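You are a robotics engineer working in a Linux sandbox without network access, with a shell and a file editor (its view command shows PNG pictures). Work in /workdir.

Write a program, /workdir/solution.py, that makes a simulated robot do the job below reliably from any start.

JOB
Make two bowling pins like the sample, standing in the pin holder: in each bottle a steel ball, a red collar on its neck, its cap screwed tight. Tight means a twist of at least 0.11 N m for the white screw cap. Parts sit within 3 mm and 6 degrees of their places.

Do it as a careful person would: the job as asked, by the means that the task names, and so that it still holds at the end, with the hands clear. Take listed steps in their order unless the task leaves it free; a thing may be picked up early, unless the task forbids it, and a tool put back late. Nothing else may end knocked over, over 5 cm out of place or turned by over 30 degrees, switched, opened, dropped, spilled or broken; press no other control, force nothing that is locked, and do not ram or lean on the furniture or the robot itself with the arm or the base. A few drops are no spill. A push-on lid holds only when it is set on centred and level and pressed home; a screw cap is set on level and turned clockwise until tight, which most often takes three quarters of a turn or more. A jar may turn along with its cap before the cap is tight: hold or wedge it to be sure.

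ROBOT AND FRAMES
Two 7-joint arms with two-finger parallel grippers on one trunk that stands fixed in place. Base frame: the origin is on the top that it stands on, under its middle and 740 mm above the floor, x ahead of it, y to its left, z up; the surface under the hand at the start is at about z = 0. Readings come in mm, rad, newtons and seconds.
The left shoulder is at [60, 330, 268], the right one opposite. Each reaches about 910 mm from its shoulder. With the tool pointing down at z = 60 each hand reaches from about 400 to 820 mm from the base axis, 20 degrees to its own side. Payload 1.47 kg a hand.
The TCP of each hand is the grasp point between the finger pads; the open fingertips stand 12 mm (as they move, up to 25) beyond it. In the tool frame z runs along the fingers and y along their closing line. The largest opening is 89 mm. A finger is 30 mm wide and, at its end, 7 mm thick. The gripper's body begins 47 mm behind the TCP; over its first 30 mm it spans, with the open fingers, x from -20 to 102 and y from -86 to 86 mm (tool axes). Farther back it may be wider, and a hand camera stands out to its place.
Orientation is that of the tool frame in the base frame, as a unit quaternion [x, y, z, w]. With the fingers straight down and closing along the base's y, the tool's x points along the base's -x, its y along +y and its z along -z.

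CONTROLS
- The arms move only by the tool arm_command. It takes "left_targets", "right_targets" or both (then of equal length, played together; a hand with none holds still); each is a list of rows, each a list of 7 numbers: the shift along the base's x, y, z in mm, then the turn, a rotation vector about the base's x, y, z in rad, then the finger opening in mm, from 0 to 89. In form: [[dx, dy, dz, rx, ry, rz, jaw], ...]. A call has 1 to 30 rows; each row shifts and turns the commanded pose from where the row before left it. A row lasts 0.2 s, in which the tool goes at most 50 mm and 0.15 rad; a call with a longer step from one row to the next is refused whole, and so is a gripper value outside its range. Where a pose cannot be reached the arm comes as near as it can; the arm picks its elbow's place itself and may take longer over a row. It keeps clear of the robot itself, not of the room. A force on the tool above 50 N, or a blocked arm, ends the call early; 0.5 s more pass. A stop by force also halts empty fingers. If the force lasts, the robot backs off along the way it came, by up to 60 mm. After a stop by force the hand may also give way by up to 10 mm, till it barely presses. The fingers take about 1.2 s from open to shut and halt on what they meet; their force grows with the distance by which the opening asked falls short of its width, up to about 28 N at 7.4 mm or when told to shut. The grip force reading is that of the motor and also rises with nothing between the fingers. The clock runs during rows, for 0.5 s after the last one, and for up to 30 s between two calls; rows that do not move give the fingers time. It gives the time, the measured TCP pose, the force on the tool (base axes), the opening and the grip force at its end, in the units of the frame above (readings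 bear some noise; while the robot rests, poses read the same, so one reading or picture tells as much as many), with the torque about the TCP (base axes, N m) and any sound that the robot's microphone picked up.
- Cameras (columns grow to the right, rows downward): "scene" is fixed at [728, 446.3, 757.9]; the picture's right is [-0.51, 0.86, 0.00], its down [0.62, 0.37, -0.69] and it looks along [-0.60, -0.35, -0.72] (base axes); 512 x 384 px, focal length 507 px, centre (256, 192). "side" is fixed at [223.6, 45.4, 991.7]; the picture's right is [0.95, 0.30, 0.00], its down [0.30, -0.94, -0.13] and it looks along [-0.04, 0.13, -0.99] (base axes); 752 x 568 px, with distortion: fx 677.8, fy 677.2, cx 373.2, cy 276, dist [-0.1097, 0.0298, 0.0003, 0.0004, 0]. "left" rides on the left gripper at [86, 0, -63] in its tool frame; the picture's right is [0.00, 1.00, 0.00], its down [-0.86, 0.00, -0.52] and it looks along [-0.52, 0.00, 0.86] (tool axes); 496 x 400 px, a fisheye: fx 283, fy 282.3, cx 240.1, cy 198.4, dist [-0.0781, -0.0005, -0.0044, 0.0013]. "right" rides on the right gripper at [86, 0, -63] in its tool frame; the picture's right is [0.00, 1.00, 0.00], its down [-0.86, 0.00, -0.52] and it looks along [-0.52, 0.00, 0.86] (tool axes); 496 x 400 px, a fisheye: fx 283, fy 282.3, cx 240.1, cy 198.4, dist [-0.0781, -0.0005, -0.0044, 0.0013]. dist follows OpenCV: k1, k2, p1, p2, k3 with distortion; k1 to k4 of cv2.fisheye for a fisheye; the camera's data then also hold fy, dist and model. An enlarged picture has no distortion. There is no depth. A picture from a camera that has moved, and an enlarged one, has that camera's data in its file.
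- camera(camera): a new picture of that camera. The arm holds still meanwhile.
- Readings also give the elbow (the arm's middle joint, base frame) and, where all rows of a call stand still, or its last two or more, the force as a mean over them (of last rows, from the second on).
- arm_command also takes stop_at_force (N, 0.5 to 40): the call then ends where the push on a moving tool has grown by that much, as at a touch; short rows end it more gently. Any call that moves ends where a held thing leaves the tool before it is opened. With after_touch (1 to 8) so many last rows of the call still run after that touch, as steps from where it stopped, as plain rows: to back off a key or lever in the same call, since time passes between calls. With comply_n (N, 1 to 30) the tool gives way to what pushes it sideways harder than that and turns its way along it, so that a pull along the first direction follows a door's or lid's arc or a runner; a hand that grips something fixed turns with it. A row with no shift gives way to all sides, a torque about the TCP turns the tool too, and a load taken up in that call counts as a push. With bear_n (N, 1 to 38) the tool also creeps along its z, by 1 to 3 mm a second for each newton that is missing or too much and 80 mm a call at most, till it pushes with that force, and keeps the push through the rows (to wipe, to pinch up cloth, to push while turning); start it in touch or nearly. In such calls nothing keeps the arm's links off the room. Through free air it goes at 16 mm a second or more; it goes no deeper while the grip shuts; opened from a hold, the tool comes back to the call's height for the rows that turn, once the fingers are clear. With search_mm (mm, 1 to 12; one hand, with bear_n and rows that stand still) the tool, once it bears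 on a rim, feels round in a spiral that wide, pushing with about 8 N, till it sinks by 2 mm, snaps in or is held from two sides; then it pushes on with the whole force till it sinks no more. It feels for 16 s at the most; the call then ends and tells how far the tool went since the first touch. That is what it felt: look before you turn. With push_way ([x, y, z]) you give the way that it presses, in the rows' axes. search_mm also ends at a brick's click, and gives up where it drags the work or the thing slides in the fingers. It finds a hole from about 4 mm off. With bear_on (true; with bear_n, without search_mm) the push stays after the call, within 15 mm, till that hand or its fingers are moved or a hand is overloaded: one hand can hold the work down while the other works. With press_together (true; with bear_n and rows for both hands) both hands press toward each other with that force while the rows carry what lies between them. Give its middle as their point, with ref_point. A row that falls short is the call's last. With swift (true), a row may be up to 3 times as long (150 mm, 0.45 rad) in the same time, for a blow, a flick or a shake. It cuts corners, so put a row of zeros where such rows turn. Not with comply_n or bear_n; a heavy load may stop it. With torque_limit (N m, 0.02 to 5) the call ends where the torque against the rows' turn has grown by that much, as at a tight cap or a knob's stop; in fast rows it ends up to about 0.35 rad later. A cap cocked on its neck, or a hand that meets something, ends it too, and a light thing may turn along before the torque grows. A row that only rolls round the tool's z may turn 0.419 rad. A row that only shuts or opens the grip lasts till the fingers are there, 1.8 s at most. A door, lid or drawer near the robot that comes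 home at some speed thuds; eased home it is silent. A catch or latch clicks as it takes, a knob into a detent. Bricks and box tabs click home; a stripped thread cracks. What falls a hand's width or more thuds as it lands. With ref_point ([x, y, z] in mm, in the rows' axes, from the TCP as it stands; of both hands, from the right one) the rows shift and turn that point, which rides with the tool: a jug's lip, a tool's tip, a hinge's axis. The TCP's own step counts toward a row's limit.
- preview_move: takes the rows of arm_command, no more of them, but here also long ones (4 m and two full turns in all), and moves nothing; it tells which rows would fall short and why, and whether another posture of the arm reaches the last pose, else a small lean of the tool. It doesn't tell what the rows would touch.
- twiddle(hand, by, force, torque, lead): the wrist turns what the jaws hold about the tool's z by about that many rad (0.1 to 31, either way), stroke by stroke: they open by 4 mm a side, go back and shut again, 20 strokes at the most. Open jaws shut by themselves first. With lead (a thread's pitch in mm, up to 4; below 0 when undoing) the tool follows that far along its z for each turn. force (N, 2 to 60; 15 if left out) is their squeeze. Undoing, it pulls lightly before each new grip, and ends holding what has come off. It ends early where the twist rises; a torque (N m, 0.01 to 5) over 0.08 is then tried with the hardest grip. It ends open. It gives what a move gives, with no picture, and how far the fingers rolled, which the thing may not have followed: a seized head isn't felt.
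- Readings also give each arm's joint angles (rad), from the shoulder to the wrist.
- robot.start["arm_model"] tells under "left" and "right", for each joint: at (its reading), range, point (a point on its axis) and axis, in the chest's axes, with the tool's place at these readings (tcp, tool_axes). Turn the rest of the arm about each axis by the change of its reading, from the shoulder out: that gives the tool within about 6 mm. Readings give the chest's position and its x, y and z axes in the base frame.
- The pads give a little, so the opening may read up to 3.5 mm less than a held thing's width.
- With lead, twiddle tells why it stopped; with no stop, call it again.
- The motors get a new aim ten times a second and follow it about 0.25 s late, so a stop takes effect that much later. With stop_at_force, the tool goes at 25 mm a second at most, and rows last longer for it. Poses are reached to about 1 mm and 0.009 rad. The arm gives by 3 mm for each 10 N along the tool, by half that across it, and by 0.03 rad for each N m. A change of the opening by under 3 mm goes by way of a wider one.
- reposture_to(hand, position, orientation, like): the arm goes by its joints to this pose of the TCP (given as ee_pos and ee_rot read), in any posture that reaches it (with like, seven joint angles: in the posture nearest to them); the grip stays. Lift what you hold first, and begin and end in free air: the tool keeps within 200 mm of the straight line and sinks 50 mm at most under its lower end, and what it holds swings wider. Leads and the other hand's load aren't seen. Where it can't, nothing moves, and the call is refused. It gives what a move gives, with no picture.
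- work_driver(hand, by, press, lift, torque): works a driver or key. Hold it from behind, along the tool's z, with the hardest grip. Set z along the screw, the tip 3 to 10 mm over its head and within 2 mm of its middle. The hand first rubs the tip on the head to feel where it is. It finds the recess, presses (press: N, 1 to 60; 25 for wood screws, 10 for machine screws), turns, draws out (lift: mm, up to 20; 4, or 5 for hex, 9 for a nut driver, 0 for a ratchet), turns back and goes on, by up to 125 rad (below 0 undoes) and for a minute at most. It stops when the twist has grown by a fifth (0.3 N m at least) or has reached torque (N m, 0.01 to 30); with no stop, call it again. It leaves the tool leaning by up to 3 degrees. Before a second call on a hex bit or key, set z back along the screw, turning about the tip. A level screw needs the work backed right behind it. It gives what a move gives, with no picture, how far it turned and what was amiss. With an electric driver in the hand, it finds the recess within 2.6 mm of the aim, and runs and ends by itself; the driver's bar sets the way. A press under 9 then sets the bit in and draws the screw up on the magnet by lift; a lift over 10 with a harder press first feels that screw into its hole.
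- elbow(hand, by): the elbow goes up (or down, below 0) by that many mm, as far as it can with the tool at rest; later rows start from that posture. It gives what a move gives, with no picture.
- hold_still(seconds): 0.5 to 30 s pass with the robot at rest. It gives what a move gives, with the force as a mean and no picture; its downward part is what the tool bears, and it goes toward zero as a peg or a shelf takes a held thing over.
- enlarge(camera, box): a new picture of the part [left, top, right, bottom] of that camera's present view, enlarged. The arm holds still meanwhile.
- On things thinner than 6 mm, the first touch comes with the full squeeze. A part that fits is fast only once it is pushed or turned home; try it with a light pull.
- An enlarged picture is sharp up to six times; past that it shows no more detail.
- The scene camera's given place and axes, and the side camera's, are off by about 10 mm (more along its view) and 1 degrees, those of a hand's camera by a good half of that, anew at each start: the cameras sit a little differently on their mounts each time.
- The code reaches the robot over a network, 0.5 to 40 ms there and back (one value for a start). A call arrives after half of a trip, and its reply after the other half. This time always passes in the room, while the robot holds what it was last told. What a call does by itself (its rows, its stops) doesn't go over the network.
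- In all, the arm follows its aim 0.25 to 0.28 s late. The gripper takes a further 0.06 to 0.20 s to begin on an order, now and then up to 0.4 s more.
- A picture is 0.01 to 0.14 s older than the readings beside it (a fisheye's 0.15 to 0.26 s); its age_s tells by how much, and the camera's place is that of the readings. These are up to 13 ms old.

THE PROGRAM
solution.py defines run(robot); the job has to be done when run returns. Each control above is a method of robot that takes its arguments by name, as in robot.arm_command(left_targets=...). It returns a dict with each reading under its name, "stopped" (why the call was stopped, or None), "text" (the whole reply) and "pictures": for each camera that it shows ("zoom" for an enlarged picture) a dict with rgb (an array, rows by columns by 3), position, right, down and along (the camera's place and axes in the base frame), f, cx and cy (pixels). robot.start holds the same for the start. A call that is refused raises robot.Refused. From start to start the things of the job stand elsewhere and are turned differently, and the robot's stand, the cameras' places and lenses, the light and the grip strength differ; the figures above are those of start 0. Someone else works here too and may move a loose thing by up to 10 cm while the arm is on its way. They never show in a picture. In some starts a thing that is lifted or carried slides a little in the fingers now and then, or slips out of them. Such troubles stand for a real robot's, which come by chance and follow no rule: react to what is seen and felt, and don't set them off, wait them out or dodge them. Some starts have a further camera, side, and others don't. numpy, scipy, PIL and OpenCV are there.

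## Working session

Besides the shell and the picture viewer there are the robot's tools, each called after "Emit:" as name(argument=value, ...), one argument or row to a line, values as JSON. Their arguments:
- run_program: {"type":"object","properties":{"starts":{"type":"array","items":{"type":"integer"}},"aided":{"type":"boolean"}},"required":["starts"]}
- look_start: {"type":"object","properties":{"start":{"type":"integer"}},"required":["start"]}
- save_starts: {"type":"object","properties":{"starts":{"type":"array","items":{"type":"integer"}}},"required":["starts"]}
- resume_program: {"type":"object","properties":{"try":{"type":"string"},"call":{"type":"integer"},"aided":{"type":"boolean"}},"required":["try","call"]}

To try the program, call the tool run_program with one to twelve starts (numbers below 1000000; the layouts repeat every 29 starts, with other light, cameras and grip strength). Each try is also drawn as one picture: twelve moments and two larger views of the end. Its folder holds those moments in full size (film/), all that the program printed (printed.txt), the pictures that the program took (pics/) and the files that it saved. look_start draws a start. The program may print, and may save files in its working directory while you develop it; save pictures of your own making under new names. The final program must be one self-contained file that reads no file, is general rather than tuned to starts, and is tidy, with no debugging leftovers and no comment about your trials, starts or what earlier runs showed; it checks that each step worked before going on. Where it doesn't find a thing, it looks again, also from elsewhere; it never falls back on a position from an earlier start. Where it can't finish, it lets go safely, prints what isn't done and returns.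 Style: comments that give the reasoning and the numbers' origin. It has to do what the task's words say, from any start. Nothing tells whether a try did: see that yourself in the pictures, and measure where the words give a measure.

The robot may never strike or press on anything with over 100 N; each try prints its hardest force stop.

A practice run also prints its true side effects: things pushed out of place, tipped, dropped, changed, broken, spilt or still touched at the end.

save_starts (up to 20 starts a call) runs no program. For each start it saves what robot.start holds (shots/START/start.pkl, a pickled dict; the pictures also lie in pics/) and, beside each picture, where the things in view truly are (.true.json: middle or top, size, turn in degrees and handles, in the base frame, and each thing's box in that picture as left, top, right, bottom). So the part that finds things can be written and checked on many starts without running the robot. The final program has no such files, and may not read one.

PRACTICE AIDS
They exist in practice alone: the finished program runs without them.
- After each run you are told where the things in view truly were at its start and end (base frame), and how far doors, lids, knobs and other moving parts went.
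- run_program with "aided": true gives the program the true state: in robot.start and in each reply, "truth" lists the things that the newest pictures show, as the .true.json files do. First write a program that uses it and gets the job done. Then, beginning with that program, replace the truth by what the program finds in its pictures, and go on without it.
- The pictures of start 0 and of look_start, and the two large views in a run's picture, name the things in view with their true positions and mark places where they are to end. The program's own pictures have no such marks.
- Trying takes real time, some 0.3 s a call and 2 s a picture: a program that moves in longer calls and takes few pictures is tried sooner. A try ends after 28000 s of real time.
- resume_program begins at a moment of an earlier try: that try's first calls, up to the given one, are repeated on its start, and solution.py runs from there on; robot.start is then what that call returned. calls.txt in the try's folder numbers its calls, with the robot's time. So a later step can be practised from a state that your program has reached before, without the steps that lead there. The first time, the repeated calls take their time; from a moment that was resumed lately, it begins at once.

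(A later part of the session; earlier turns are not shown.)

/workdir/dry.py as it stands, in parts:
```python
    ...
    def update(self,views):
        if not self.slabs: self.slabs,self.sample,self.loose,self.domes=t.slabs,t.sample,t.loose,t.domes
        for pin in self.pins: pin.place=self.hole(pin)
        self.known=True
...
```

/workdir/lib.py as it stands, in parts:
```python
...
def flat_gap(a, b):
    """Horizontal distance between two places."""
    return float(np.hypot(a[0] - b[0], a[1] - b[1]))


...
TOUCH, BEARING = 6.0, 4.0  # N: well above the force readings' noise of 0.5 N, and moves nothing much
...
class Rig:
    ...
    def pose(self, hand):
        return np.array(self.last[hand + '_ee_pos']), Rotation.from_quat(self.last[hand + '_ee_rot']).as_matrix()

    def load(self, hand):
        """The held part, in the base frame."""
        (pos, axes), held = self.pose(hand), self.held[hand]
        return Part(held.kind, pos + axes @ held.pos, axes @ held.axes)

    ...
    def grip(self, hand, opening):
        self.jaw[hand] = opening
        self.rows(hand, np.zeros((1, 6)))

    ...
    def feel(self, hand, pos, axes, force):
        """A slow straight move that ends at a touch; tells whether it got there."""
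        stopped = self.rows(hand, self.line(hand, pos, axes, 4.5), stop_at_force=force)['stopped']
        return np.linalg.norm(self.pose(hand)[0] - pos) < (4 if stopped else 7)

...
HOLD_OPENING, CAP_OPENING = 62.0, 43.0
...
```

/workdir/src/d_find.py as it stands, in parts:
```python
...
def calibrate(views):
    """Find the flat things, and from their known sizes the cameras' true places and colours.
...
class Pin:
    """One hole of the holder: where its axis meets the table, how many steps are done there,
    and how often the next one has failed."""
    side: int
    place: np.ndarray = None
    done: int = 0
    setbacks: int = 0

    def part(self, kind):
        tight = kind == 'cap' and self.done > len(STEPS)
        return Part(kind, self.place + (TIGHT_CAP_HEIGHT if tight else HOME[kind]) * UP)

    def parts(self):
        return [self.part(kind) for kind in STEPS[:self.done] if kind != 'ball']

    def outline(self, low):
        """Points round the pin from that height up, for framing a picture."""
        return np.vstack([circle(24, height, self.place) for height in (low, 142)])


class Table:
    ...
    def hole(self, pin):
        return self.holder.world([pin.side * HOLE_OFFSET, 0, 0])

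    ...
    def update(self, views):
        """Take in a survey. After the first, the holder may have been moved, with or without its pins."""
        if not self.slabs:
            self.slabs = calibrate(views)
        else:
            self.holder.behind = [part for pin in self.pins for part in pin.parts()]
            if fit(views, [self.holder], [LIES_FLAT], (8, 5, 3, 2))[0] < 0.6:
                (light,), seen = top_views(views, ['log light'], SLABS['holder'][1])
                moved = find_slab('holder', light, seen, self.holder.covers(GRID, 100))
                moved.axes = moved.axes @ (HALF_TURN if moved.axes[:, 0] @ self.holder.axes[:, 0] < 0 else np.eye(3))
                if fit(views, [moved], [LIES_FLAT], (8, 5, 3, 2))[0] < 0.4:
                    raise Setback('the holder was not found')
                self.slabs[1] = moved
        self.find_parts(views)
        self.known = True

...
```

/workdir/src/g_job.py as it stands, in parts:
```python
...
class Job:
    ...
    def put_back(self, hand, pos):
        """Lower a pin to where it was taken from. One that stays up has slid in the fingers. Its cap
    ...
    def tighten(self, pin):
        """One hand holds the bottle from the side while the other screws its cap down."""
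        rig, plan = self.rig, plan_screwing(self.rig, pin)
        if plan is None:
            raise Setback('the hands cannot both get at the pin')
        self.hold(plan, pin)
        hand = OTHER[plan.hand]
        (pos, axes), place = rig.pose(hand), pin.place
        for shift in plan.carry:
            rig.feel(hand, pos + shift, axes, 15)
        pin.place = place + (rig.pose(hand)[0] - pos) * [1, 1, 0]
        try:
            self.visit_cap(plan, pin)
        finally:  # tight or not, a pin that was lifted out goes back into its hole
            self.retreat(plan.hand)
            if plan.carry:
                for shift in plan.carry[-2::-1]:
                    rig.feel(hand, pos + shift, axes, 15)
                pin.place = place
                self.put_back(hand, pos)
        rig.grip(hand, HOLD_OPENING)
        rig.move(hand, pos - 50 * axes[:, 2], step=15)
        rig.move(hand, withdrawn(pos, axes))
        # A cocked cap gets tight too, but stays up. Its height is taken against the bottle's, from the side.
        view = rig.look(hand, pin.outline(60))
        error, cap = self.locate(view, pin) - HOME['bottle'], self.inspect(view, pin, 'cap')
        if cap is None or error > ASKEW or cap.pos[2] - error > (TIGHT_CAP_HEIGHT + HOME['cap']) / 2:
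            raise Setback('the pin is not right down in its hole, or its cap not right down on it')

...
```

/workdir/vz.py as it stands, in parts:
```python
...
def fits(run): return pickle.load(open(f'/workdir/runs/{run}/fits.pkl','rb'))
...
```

Emit:
run_program(
  starts=[116001,116004,116006,116007,116009,116010,116013,116014,116016,116017,116019,116022],
  aided=true,
)

```text
start 116001: the program ran to its end; ended at 540 s after 338 calls; force stops 0; side effects: none; picture: runs/082_start116001/film.png
truly, at the start (base frame, mm): empty white bottle middle [167.0, 115.0, 56.0], turned -161.0 degrees; steel ball middle [390.0, 22.0, 14.0], turned -156.0 degrees; red collar middle [453.0, 98.0, 5.0], turned -51.0 degrees; empty white bottle middle [461.0, 233.0, 56.0], turned 148.0 degrees; steel ball middle [171.0, -7.0, 8.0], turned -75.0 degrees; red collar middle [359.0, 171.0, 11.0], turned -148.0 degrees; white screw cap middle [206.0, 297.0, 15.0], turned -84.0 degrees; white screw cap middle [408.0, 352.0, 16.0], turned -45.0 degrees; red t-shirt middle [348.0, 580.0, 22.0]; folded t-shirt middle [89.0, 550.0, 31.0], turned 91.0 degrees; pin work board middle [310.0, 160.0, 73.0], turned 90.0 degrees; folded t-shirt middle [90.0, 558.0, 10.0], turned 89.0 degrees; pin holder middle [270.0, 160.0, 15.0], turned 90.0 degrees; green long-sleeved shirt middle [319.0, -251.0, 26.0]
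truly, at the end (base frame, mm): empty white bottle middle [271.0, 119.0, 68.0], turned -144.0 degrees; steel ball middle [269.0, 204.0, 24.0], turned -111.0 degrees; red collar middle [272.0, 119.0, 101.0], turned -51.0 degrees; empty white bottle middle [269.0, 204.0, 68.0], turned 107.0 degrees; steel ball middle [271.0, 119.0, 24.0], turned -39.0 degrees; red collar middle [269.0, 203.0, 101.0], turned -135.0 degrees; white screw cap middle [271.0, 119.0, 118.0], turned 166.0 degrees; white screw cap middle [269.0, 204.0, 118.0], turned 118.0 degrees; red t-shirt middle [348.0, 580.0, 22.0]; green long-sleeved shirt middle [319.0, -251.0, 26.0]; folded t-shirt middle [89.0, 550.0, 31.0], turned 91.0 degrees; folded t-shirt middle [90.0, 558.0, 10.0], turned 89.0 degrees
Both pins are made.

start 116004: the program ran to its end; ended at 583 s after 361 calls; force stops 0; side effects: none; picture: runs/082_start116004/film.png
truly, at the start (base frame, mm): empty white bottle middle [457.0, 204.0, 56.0], turned 149.0 degrees; steel ball middle [201.0, 239.0, 8.0], turned 22.0 degrees; red collar middle [120.0, 233.0, 5.0], turned 141.0 degrees; empty white bottle middle [403.0, -5.0, 62.0], turned 33.0 degrees; steel ball middle [181.0, 121.0, 8.0], turned 163.0 degrees; red collar middle [390.0, 385.0, 11.0], turned 20.0 degrees; white screw cap middle [307.0, -56.0, 16.0], turned -141.0 degrees; white screw cap middle [282.0, 420.0, 13.0], turned -163.0 degrees; red t-shirt middle [348.0, 580.0, 22.0]; pin work board middle [310.0, 160.0, 73.0], turned 90.0 degrees; pin holder middle [270.0, 160.0, 15.0], turned 90.0 degrees; green long-sleeved shirt middle [319.0, -251.0, 26.0]
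truly, at the end (base frame, mm): empty white bottle middle [273.0, 203.0, 68.0], turned 177.0 degrees; steel ball middle [273.0, 203.0, 24.0], turned -18.0 degrees; red collar middle [274.0, 118.0, 101.0], turned 151.0 degrees; empty white bottle middle [274.0, 117.0, 68.0], turned 79.0 degrees; steel ball middle [274.0, 117.0, 24.0], turned 156.0 degrees; red collar middle [274.0, 203.0, 101.0], turned -11.0 degrees; white screw cap middle [274.0, 117.0, 118.0], turned 45.0 degrees; white screw cap middle [273.0, 203.0, 118.0], turned -38.0 degrees; red t-shirt middle [348.0, 580.0, 22.0]; green long-sleeved shirt middle [319.0, -251.0, 26.0]; folded t-shirt middle [89.0, 550.0, 31.0], turned 91.0 degrees; folded t-shirt middle [89.0, 558.0, 10.0], turned 89.0 degrees
Setback: the collar is no longer where it was seen
Both pins are made.

start 116006: the program ran to its end; ended at 522 s after 335 calls; force stops 0; side effects: none; picture: runs/082_start116006/film.png
truly, at the start (base frame, mm): empty white bottle middle [252.0, -44.0, 62.0], turned 141.0 degrees; steel ball middle [296.0, 133.0, 14.0], turned 142.0 degrees; red collar middle [374.0, 256.0, 8.0], turned -143.0 degrees; empty white bottle middle [335.0, 38.0, 62.0], turned 155.0 degrees; steel ball middle [114.0, 13.0, 8.0], turned -159.0 degrees; red collar middle [87.0, 60.0, 5.0], turned 5.0 degrees; white screw cap middle [409.0, 155.0, 10.0], turned -32.0 degrees; white screw cap middle [303.0, 364.0, 15.0], turned -130.0 degrees; pin work board middle [260.0, 110.0, 73.0], turned 90.0 degrees; pin holder middle [220.0, 110.0, 15.0], turned 90.0 degrees; red t-shirt middle [298.0, 530.0, 22.0]; green long-sleeved shirt middle [269.0, -301.0, 26.0]
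truly, at the end (base frame, mm): empty white bottle middle [218.0, 68.0, 68.0], turned 144.0 degrees; steel ball middle [217.0, 152.0, 24.0], turned 130.0 degrees; red collar middle [218.0, 152.0, 101.0], turned -114.0 degrees; empty white bottle middle [217.0, 152.0, 68.0], turned -178.0 degrees; steel ball middle [218.0, 68.0, 24.0], turned 152.0 degrees; red collar middle [217.0, 69.0, 101.0], turned -1.0 degrees; white screw cap middle [218.0, 68.0, 118.0], turned 152.0 degrees; white screw cap middle [217.0, 152.0, 118.0], turned -179.0 degrees; red t-shirt middle [298.0, 530.0, 22.0]; green long-sleeved shirt middle [269.0, -301.0, 26.0]
Both pins are made.

start 116007: the program ran to its end; ended at 593 s after 365 calls; force stops 0; side effects: none; picture: runs/082_start116007/film.png
truly, at the start (base frame, mm): empty white bottle middle [105.0, 144.0, 56.0], turned 3.0 degrees; steel ball middle [192.0, 359.0, 8.0], turned 107.0 degrees; red collar middle [336.0, 398.0, 11.0], turned 154.0 degrees; empty white bottle middle [345.0, -36.0, 62.0], turned 102.0 degrees; steel ball middle [184.0, 210.0, 8.0], turned -168.0 degrees; red collar middle [403.0, 260.0, 11.0], turned -58.0 degrees; white screw cap middle [394.0, 387.0, 16.0], turned 4.0 degrees; white screw cap middle [448.0, -10.0, 10.0], turned -2.0 degrees; red t-shirt middle [348.0, 580.0, 22.0]; pin work board middle [310.0, 160.0, 73.0], turned 90.0 degrees; pin holder middle [270.0, 160.0, 15.0], turned 90.0 degrees; folded t-shirt middle [89.0, 550.0, 31.0], turned 91.0 degrees; folded t-shirt middle [89.0, 558.0, 10.0], turned 89.0 degrees; green long-sleeved shirt middle [319.0, -251.0, 26.0]
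truly, at the end (base frame, mm): empty white bottle middle [272.0, 203.0, 68.0], turned -30.0 degrees; steel ball middle [272.0, 203.0, 24.0], turned 159.0 degrees; red collar middle [271.0, 202.0, 101.0], turned 148.0 degrees; empty white bottle middle [269.0, 117.0, 68.0], turned 127.0 degrees; steel ball middle [269.0, 117.0, 24.0], turned 174.0 degrees; red collar middle [269.0, 118.0, 101.0], turned -51.0 degrees; white screw cap middle [272.0, 203.0, 118.0], turned 157.0 degrees; white screw cap middle [269.0, 117.0, 118.0], turned -145.0 degrees; red t-shirt middle [348.0, 580.0, 22.0]; green long-sleeved shirt middle [319.0, -251.0, 26.0]; folded t-shirt middle [89.0, 550.0, 31.0], turned 91.0 degrees; folded t-shirt middle [89.0, 558.0, 10.0], turned 89.0 degrees
Setback: the left hand did not get hold of the cap
Both pins are made.

start 116009: the program ran to its end; ended at 520 s after 337 calls; force stops 0; side effects: none; picture: runs/082_start116009/film.png
truly, at the start (base frame, mm): empty white bottle middle [417.0, 217.0, 56.0], turned 63.0 degrees; steel ball middle [126.0, 29.0, 8.0], turned -29.0 degrees; red collar middle [363.0, 137.0, 10.0], turned -146.0 degrees; empty white bottle middle [101.0, 173.0, 56.0], turned 66.0 degrees; steel ball middle [273.0, -39.0, 14.0], turned -163.0 degrees; red collar middle [355.0, 367.0, 11.0], turned 130.0 degrees; white screw cap middle [355.0, -49.0, 16.0], turned -5.0 degrees; white screw cap middle [283.0, 43.0, 16.0], turned 148.0 degrees; pin work board middle [260.0, 160.0, 73.0], turned 90.0 degrees; green long-sleeved shirt middle [269.0, -251.0, 26.0]; pin holder middle [220.0, 160.0, 15.0], turned 90.0 degrees; red t-shirt middle [298.0, 580.0, 22.0]
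truly, at the end (base frame, mm): empty white bottle middle [216.0, 204.0, 68.0], turned 100.0 degrees; steel ball middle [216.0, 204.0, 24.0], turned -64.0 degrees; red collar middle [217.0, 118.0, 101.0], turned -113.0 degrees; empty white bottle middle [218.0, 118.0, 68.0], turned 55.0 degrees; steel ball middle [218.0, 118.0, 24.0], turned -137.0 degrees; red collar middle [215.0, 205.0, 101.0], turned 69.0 degrees; white screw cap middle [218.0, 118.0, 118.0], turned -177.0 degrees; white screw cap middle [216.0, 204.0, 118.0], turned 7.0 degrees; red t-shirt middle [298.0, 580.0, 22.0]; green long-sleeved shirt middle [269.0, -251.0, 26.0]
Both pins are made.

start 116010: the program ran to its end; ended at 544 s after 338 calls; force stops 0; side effects: none; picture: runs/082_start116010/film.png
truly, at the start (base frame, mm): empty white bottle middle [363.0, 123.0, 62.0], turned -108.0 degrees; steel ball middle [287.0, 403.0, 14.0], turned -167.0 degrees; red collar middle [466.0, 296.0, 5.0], turned -169.0 degrees; empty white bottle middle [431.0, 53.0, 56.0], turned 81.0 degrees; steel ball middle [349.0, 284.0, 26.0], turned -65.0 degrees; red collar middle [139.0, 135.0, 5.0], turned -175.0 degrees; white screw cap middle [229.0, 371.0, 16.0], turned 18.0 degrees; white screw cap middle [414.0, 192.0, 15.0], turned 70.0 degrees; red t-shirt middle [348.0, 580.0, 22.0]; pin work board middle [310.0, 160.0, 73.0], turned 90.0 degrees; pin holder middle [270.0, 160.0, 15.0], turned 90.0 degrees; green long-sleeved shirt middle [319.0, -251.0, 26.0]; folded t-shirt middle [89.0, 550.0, 31.0], turned 91.0 degrees; folded t-shirt middle [89.0, 558.0, 10.0], turned 89.0 degrees
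truly, at the end (base frame, mm): empty white bottle middle [272.0, 209.0, 68.0], turned -79.0 degrees; steel ball middle [272.0, 209.0, 24.0], turned 168.0 degrees; red collar middle [273.0, 209.0, 101.0], turned 166.0 degrees; empty white bottle middle [271.0, 122.0, 68.0], turned 128.0 degrees; steel ball middle [271.0, 122.0, 24.0], turned -125.0 degrees; red collar middle [272.0, 122.0, 101.0], turned -175.0 degrees; white screw cap middle [272.0, 209.0, 118.0], turned 174.0 degrees; white screw cap middle [271.0, 122.0, 118.0], turned -129.0 degrees; red t-shirt middle [348.0, 580.0, 22.0]; green long-sleeved shirt middle [319.0, -251.0, 26.0]; folded t-shirt middle [89.0, 550.0, 31.0], turned 91.0 degrees; folded t-shirt middle [89.0, 558.0, 10.0], turned 89.0 degrees
Both pins are made.

start 116013: the program ran to its end; ended at 538 s after 330 calls; force stops 0; side effects: none; picture: runs/082_start116013/film.png
truly, at the start (base frame, mm): empty white bottle middle [125.0, 244.0, 56.0], turned -2.0 degrees; steel ball middle [180.0, 396.0, 14.0], turned -6.0 degrees; red collar middle [325.0, 261.0, 11.0], turned -86.0 degrees; empty white bottle middle [405.0, 236.0, 56.0], turned -67.0 degrees; steel ball middle [265.0, 391.0, 14.0], turned 143.0 degrees; red collar middle [300.0, 492.0, 5.0], turned 9.0 degrees; white screw cap middle [307.0, -15.0, 16.0], turned 66.0 degrees; white screw cap middle [108.0, 56.0, 10.0], turned -124.0 degrees; folded t-shirt middle [39.0, 600.0, 31.0], turned 91.0 degrees; folded t-shirt middle [39.0, 608.0, 10.0], turned 89.0 degrees; pin work board middle [260.0, 210.0, 73.0], turned 90.0 degrees; pin holder middle [220.0, 210.0, 15.0], turned 90.0 degrees; red t-shirt middle [298.0, 630.0, 22.0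]; green long-sleeved shirt middle [269.0, -201.0, 26.0]
truly, at the end (base frame, mm): empty white bottle middle [221.0, 257.0, 68.0], turned 70.0 degrees; steel ball middle [221.0, 257.0, 24.0], turned -8.0 degrees; red collar middle [222.0, 172.0, 101.0], turned -76.0 degrees; empty white bottle middle [221.0, 172.0, 68.0], turned -86.0 degrees; steel ball middle [221.0, 172.0, 24.0], turned 81.0 degrees; red collar middle [221.0, 257.0, 101.0], turned -23.0 degrees; white screw cap middle [221.0, 172.0, 118.0], turned -77.0 degrees; white screw cap middle [221.0, 257.0, 118.0], turned 52.0 degrees; red t-shirt middle [298.0, 630.0, 22.0]; green long-sleeved shirt middle [269.0, -201.0, 26.0]
Both pins are made.

start 116014: the program ran to its end; ended at 513 s after 335 calls; force stops 0; side effects: none; picture: runs/082_start116014/film.png
truly, at the start (base frame, mm): empty white bottle middle [374.0, 332.0, 62.0], turned -148.0 degrees; steel ball middle [159.0, 452.0, 8.0], turned -56.0 degrees; red collar middle [275.0, 536.0, 5.0], turned -40.0 degrees; empty white bottle middle [135.0, 155.0, 56.0], turned -85.0 degrees; steel ball middle [165.0, 497.0, 8.0], turned -79.0 degrees; red collar middle [449.0, 358.0, 5.0], turned -78.0 degrees; white screw cap middle [400.0, 187.0, 16.0], turned -103.0 degrees; white screw cap middle [399.0, 249.0, 16.0], turned -141.0 degrees; folded t-shirt middle [89.0, 650.0, 31.0], turned 91.0 degrees; folded t-shirt middle [90.0, 658.0, 10.0], turned 89.0 degrees; pin work board middle [310.0, 260.0, 73.0], turned 90.0 degrees; green long-sleeved shirt middle [319.0, -151.0, 26.0]; pin holder middle [270.0, 260.0, 15.0], turned 90.0 degrees; red t-shirt middle [348.0, 680.0, 22.0]
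truly, at the end (base frame, mm): empty white bottle middle [272.0, 300.0, 68.0], turned -171.0 degrees; steel ball middle [273.0, 215.0, 24.0], turned 31.0 degrees; red collar middle [272.0, 299.0, 101.0], turned -172.0 degrees; empty white bottle middle [273.0, 215.0, 68.0], turned -93.0 degrees; steel ball middle [272.0, 300.0, 24.0], turned -110.0 degrees; red collar middle [273.0, 214.0, 101.0], turned -102.0 degrees; white screw cap middle [273.0, 215.0, 118.0], turned 96.0 degrees; white screw cap middle [272.0, 300.0, 118.0], turned 107.0 degrees; red t-shirt middle [348.0, 680.0, 22.0]; green long-sleeved shirt middle [319.0, -151.0, 26.0]; folded t-shirt middle [89.0, 650.0, 31.0], turned 91.0 degrees; folded t-shirt middle [90.0, 658.0, 10.0], turned 89.0 degrees
Both pins are made.

start 116016: the program ran to its end; ended at 504 s after 334 calls; force stops 0; side effects: none; picture: runs/082_start116016/film.png
truly, at the start (base frame, mm): empty white bottle middle [404.0, 86.0, 62.0], turned 154.0 degrees; steel ball middle [408.0, 297.0, 14.0], turned -27.0 degrees; red collar middle [377.0, 206.0, 11.0], turned 5.0 degrees; empty white bottle middle [466.0, 263.0, 56.0], turned 118.0 degrees; steel ball middle [455.0, 149.0, 8.0], turned -122.0 degrees; red collar middle [204.0, 331.0, 10.0], turned -82.0 degrees; white screw cap middle [408.0, 382.0, 16.0], turned 48.0 degrees; white screw cap middle [303.0, 68.0, 16.0], turned -28.0 degrees; red t-shirt middle [348.0, 630.0, 22.0]; pin work board middle [310.0, 210.0, 73.0], turned 90.0 degrees; pin holder middle [270.0, 210.0, 15.0], turned 90.0 degrees; green long-sleeved shirt middle [319.0, -201.0, 26.0]; folded t-shirt middle [89.0, 600.0, 31.0], turned 91.0 degrees
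truly, at the end (base frame, mm): empty white bottle middle [271.0, 169.0, 68.0], turned 142.0 degrees; steel ball middle [269.0, 255.0, 24.0], turned -92.0 degrees; red collar middle [272.0, 170.0, 101.0], turned -20.0 degrees; empty white bottle middle [269.0, 255.0, 68.0], turned 114.0 degrees; steel ball middle [271.0, 169.0, 24.0], turned -169.0 degrees; red collar middle [268.0, 256.0, 101.0], turned -64.0 degrees; white screw cap middle [269.0, 255.0, 118.0], turned 149.0 degrees; white screw cap middle [271.0, 169.0, 118.0], turned 173.0 degrees; red t-shirt middle [348.0, 630.0, 22.0]; green long-sleeved shirt middle [319.0, -201.0, 26.0]; folded t-shirt middle [89.0, 600.0, 31.0], turned 91.0 degrees; folded t-shirt middle [89.0, 608.0, 10.0], turned 89.0 degrees
Both pins are made.

start 116017: the program ran to its end; ended at 519 s after 324 calls; force stops 0; side effects: none; picture: runs/082_start116017/film.png
truly, at the start (base frame, mm): empty white bottle middle [324.0, 66.0, 62.0], turned 96.0 degrees; steel ball middle [266.0, -24.0, 14.0], turned 33.0 degrees; red collar middle [80.0, 196.0, 5.0], turned 126.0 degrees; empty white bottle middle [90.0, 14.0, 56.0], turned -37.0 degrees; steel ball middle [411.0, 69.0, 8.0], turned -140.0 degrees; red collar middle [208.0, 399.0, 11.0], turned 166.0 degrees; white screw cap middle [405.0, 117.0, 10.0], turned -138.0 degrees; white screw cap middle [344.0, 370.0, 16.0], turned 54.0 degrees; pin work board middle [260.0, 160.0, 73.0], turned 90.0 degrees; red t-shirt middle [298.0, 580.0, 22.0]; green long-sleeved shirt middle [269.0, -251.0, 26.0]; pin holder middle [220.0, 160.0, 15.0], turned 90.0 degrees
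truly, at the end (base frame, mm): empty white bottle middle [217.0, 205.0, 68.0], turned 125.0 degrees; steel ball middle [219.0, 119.0, 24.0], turned -72.0 degrees; red collar middle [218.0, 119.0, 101.0], turned 151.0 degrees; empty white bottle middle [219.0, 119.0, 68.0], turned -68.0 degrees; steel ball middle [217.0, 205.0, 24.0], turned -96.0 degrees; red collar middle [217.0, 205.0, 101.0], turned -113.0 degrees; white screw cap middle [219.0, 119.0, 118.0], turned 78.0 degrees; white screw cap middle [217.0, 205.0, 118.0], turned 167.0 degrees; red t-shirt middle [298.0, 580.0, 22.0]; green long-sleeved shirt middle [269.0, -251.0, 26.0]
Both pins are made.

start 116019: the program ran to its end; ended at 500 s after 318 calls; force stops 0; side effects: none; picture: runs/082_start116019/film.png
truly, at the start (base frame, mm): empty white bottle middle [341.0, 136.0, 62.0], turned 26.0 degrees; steel ball middle [132.0, 44.0, 8.0], turned 49.0 degrees; red collar middle [110.0, 234.0, 5.0], turned -30.0 degrees; empty white bottle middle [392.0, 253.0, 56.0], turned -177.0 degrees; steel ball middle [381.0, 73.0, 8.0], turned -82.0 degrees; red collar middle [372.0, 375.0, 9.0], turned 160.0 degrees; white screw cap middle [352.0, 309.0, 16.0], turned 164.0 degrees; white screw cap middle [286.0, 270.0, 16.0], turned -91.0 degrees; red t-shirt middle [298.0, 630.0, 22.0]; pin work board middle [260.0, 210.0, 73.0], turned 90.0 degrees; green long-sleeved shirt middle [269.0, -201.0, 26.0]; pin holder middle [220.0, 210.0, 15.0], turned 90.0 degrees
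truly, at the end (base frame, mm): empty white bottle middle [224.0, 169.0, 68.0], turned 24.0 degrees; steel ball middle [224.0, 169.0, 24.0], turned -80.0 degrees; red collar middle [225.0, 169.0, 101.0], turned -33.0 degrees; empty white bottle middle [223.0, 256.0, 68.0], turned -148.0 degrees; steel ball middle [223.0, 256.0, 24.0], turned -16.0 degrees; red collar middle [223.0, 256.0, 101.0], turned -155.0 degrees; white screw cap middle [223.0, 256.0, 118.0], turned 77.0 degrees; white screw cap middle [224.0, 169.0, 118.0], turned 113.0 degrees; red t-shirt middle [298.0, 630.0, 22.0]; green long-sleeved shirt middle [269.0, -201.0, 26.0]
Both pins are made.

start 116022: the program ran to its end; ended at 520 s after 329 calls; force stops 0; side effects: none; picture: runs/082_start116022/film.png
truly, at the start (base frame, mm): empty white bottle middle [386.0, 346.0, 62.0], turned -84.0 degrees; steel ball middle [171.0, 502.0, 8.0], turned -103.0 degrees; red collar middle [423.0, 478.0, 9.0], turned -69.0 degrees; empty white bottle middle [395.0, 72.0, 62.0], turned -1.0 degrees; steel ball middle [186.0, 434.0, 8.0], turned -55.0 degrees; red collar middle [270.0, 535.0, 5.0], turned -128.0 degrees; white screw cap middle [470.0, 279.0, 10.0], turned -157.0 degrees; white screw cap middle [464.0, 150.0, 10.0], turned -62.0 degrees; folded t-shirt middle [89.0, 650.0, 31.0], turned 91.0 degrees; folded t-shirt middle [89.0, 658.0, 10.0], turned 89.0 degrees; pin work board middle [310.0, 260.0, 73.0], turned 90.0 degrees; green long-sleeved shirt middle [319.0, -151.0, 26.0]; red t-shirt middle [348.0, 680.0, 22.0]; pin holder middle [270.0, 260.0, 15.0], turned 90.0 degrees
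truly, at the end (base frame, mm): empty white bottle middle [269.0, 304.0, 68.0], turned -110.0 degrees; steel ball middle [269.0, 304.0, 24.0], turned 61.0 degrees; red collar middle [270.0, 219.0, 101.0], turned 143.0 degrees; empty white bottle middle [271.0, 219.0, 68.0], turned 49.0 degrees; steel ball middle [271.0, 219.0, 24.0], turned -109.0 degrees; red collar middle [269.0, 304.0, 101.0], turned 142.0 degrees; white screw cap middle [269.0, 304.0, 118.0], turned 37.0 degrees; white screw cap middle [271.0, 219.0, 118.0], turned 176.0 degrees; red t-shirt middle [348.0, 680.0, 22.0]; green long-sleeved shirt middle [319.0, -151.0, 26.0]; folded t-shirt middle [89.0, 650.0, 31.0], turned 91.0 degrees; folded t-shirt middle [89.0, 658.0, 10.0], turned 89.0 degrees
Both pins are made.
```

```bash
cd /workdir && python3 - <<'EOF'
from PIL import Image
a=Image.open('runs/075_start29021/film.png').crop((0,600,1280,1000))
b=Image.open('start0/pics/000_scene.png'); c=Image.open('start0/pics/000_side.png').resize((530,400))
im=Image.new('RGB',(1280,800)); im.paste(a,(0,0)); im.paste(b,(0,400)); im.paste(c,(640,400)); im.save('v/marks.png')
EOF
```

```text
(no output)
```

View /workdir/v/marks.png

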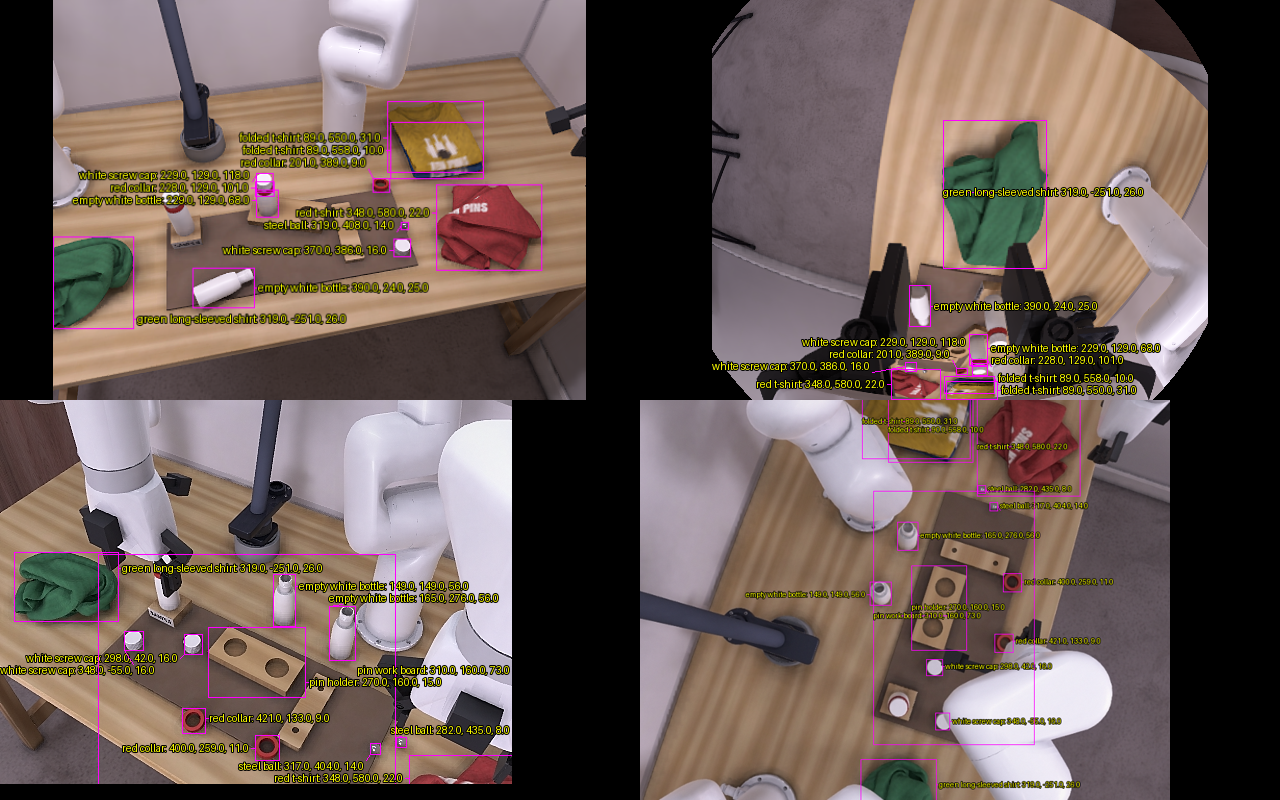

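```bash
cd /workdir && cat > t96.py <<'EOF'
import pickle,glob,re,sys,numpy as np
np.set_printoptions(precision=1,suppress=True)
A=[];B=[];C=[]
for d in sorted(glob.glob('runs/0[78][2567]_*')):
    try: Q=pickle.load(open(d+'/readings.pkl','rb')); F=pickle.load(open(d+'/fits.pkl','rb'))
    except: continue
    L=open(d+'/log.txt').read()
    h=[t for q in Q for t in q['truth'] or [] if 'holder' in t['name']][0]['centre']
    m=re.search(r'found .*\[\s*(\S+)\s+(\S+)\s+0\. *\]\n',L); a=np.array([float(m[1]),float(m[2])])-h[:2]; A.append(a)
    for n in sorted({f['n'] for f in F if f['who']=='locate<hold'}):
        f=[f for f in F if f['n']==n][-1]; T=pickle.load(open(f'{d}/views/{n:03d}.pkl','rb'))['truth']
        t=min([t for t in T if 'bottle' in t['name']],key=lambda t:np.linalg.norm(f['after']['pos']-t['centre'])); b=(f['after']['pos']-t['centre'])[:2]; B.append(b); C.append(a-b)
for X in(A,B,C):
    X=np.array(X); print(len(X),X.mean(0),X.std(0),np.percentile(np.linalg.norm(X,axis=1),[50,90,100]))
EOF
python3 t96.py
```

```text
Traceback (most recent call last):
  File "/workdir/t96.py", line 9, in <module>
    m=re.search(r'found .*\[\s*(\S+)\s+(\S+)\s+0\. *\]\n',L); a=np.array([float(m[1]),float(m[2])])-h[:2]; A.append(a)
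                                                                                ~^^^
TypeError: 'NoneType' object is not subscriptable
```

```bash
cd /workdir && sed -i 's/\\s+0\\. \*\\\]\\n/\\s+\\S+ *\\]\\n/' t96.py && python3 t96.py
```

```text
Traceback (most recent call last):
  File "/workdir/t96.py", line 9, in <module>
    m=re.search(r'found .*\[\s*(\S+)\s+(\S+)\s+\S+ *\]\n',L); a=np.array([float(m[1]),float(m[2])])-h[:2]; A.append(a)
                                                                                ~^^^
TypeError: 'NoneType' object is not subscriptable
```

```bash
cd /workdir && sed -i "s/^    h=\[t for q/    if 'found' not in L or '072_' in d: continue\n    h=[t for q/" t96.py && python3 t96.py; grep -L found runs/0[78][2567]_*/log.txt
```

```text
48 [-0.2  0.1] [0.7 0.6] [0.8 1.3 1.7]
91 [0.  0.6] [1.7 1.4] [ 1.7  2.6 10.1]
91 [-0.2 -0.5] [1.5 1.4] [ 1.4  2.4 10.6]
runs/072_start591931/log.txt
```

```bash
cd /workdir && cat > /tmp/e.py <<'EOF'
import sys; sys.path.insert(0,'/workdir'); from ed import *
sub('d_find.py','''    """One hole of the holder: where its axis meets the table, how many steps are done there,
    and how often the next one has failed."""
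    side: int
    place: np.ndarray = None
''','''    """One hole of the holder: where its axis meets the table, now and at the start, how many steps
    are done there, and how often the next one has failed."""
    side: int
    place: np.ndarray = None
    first_place: np.ndarray = None
''')
sub('d_find.py','''            self.slabs = calibrate(views)
''','''            self.slabs = calibrate(views)
            for pin in self.pins:
                pin.first_place = self.hole(pin)
''')
sub('g_job.py','''                self.put_back(hand, pos)
        rig.grip(hand, HOLD_OPENING)
''','''                self.put_back(hand, pos)
        if 1.5 < flat_gap(pin.place, pin.first_place) < 10:  # the work makes the loose holder creep; draw it back
            pos = rig.pose(hand)[0] + pin.first_place - pin.place
            rig.feel(hand, pos, None, TOUCH)
        rig.grip(hand, HOLD_OPENING)
''')
EOF
python3 /tmp/e.py; sed -i 's/pin.place=self.hole(pin)/pin.place=pin.first_place=self.hole(pin)/' dry.py; python3 build.py dev; awk 'length>120{print FILENAME": "FNR}' src/*.py
```

```text
1951 lines
```

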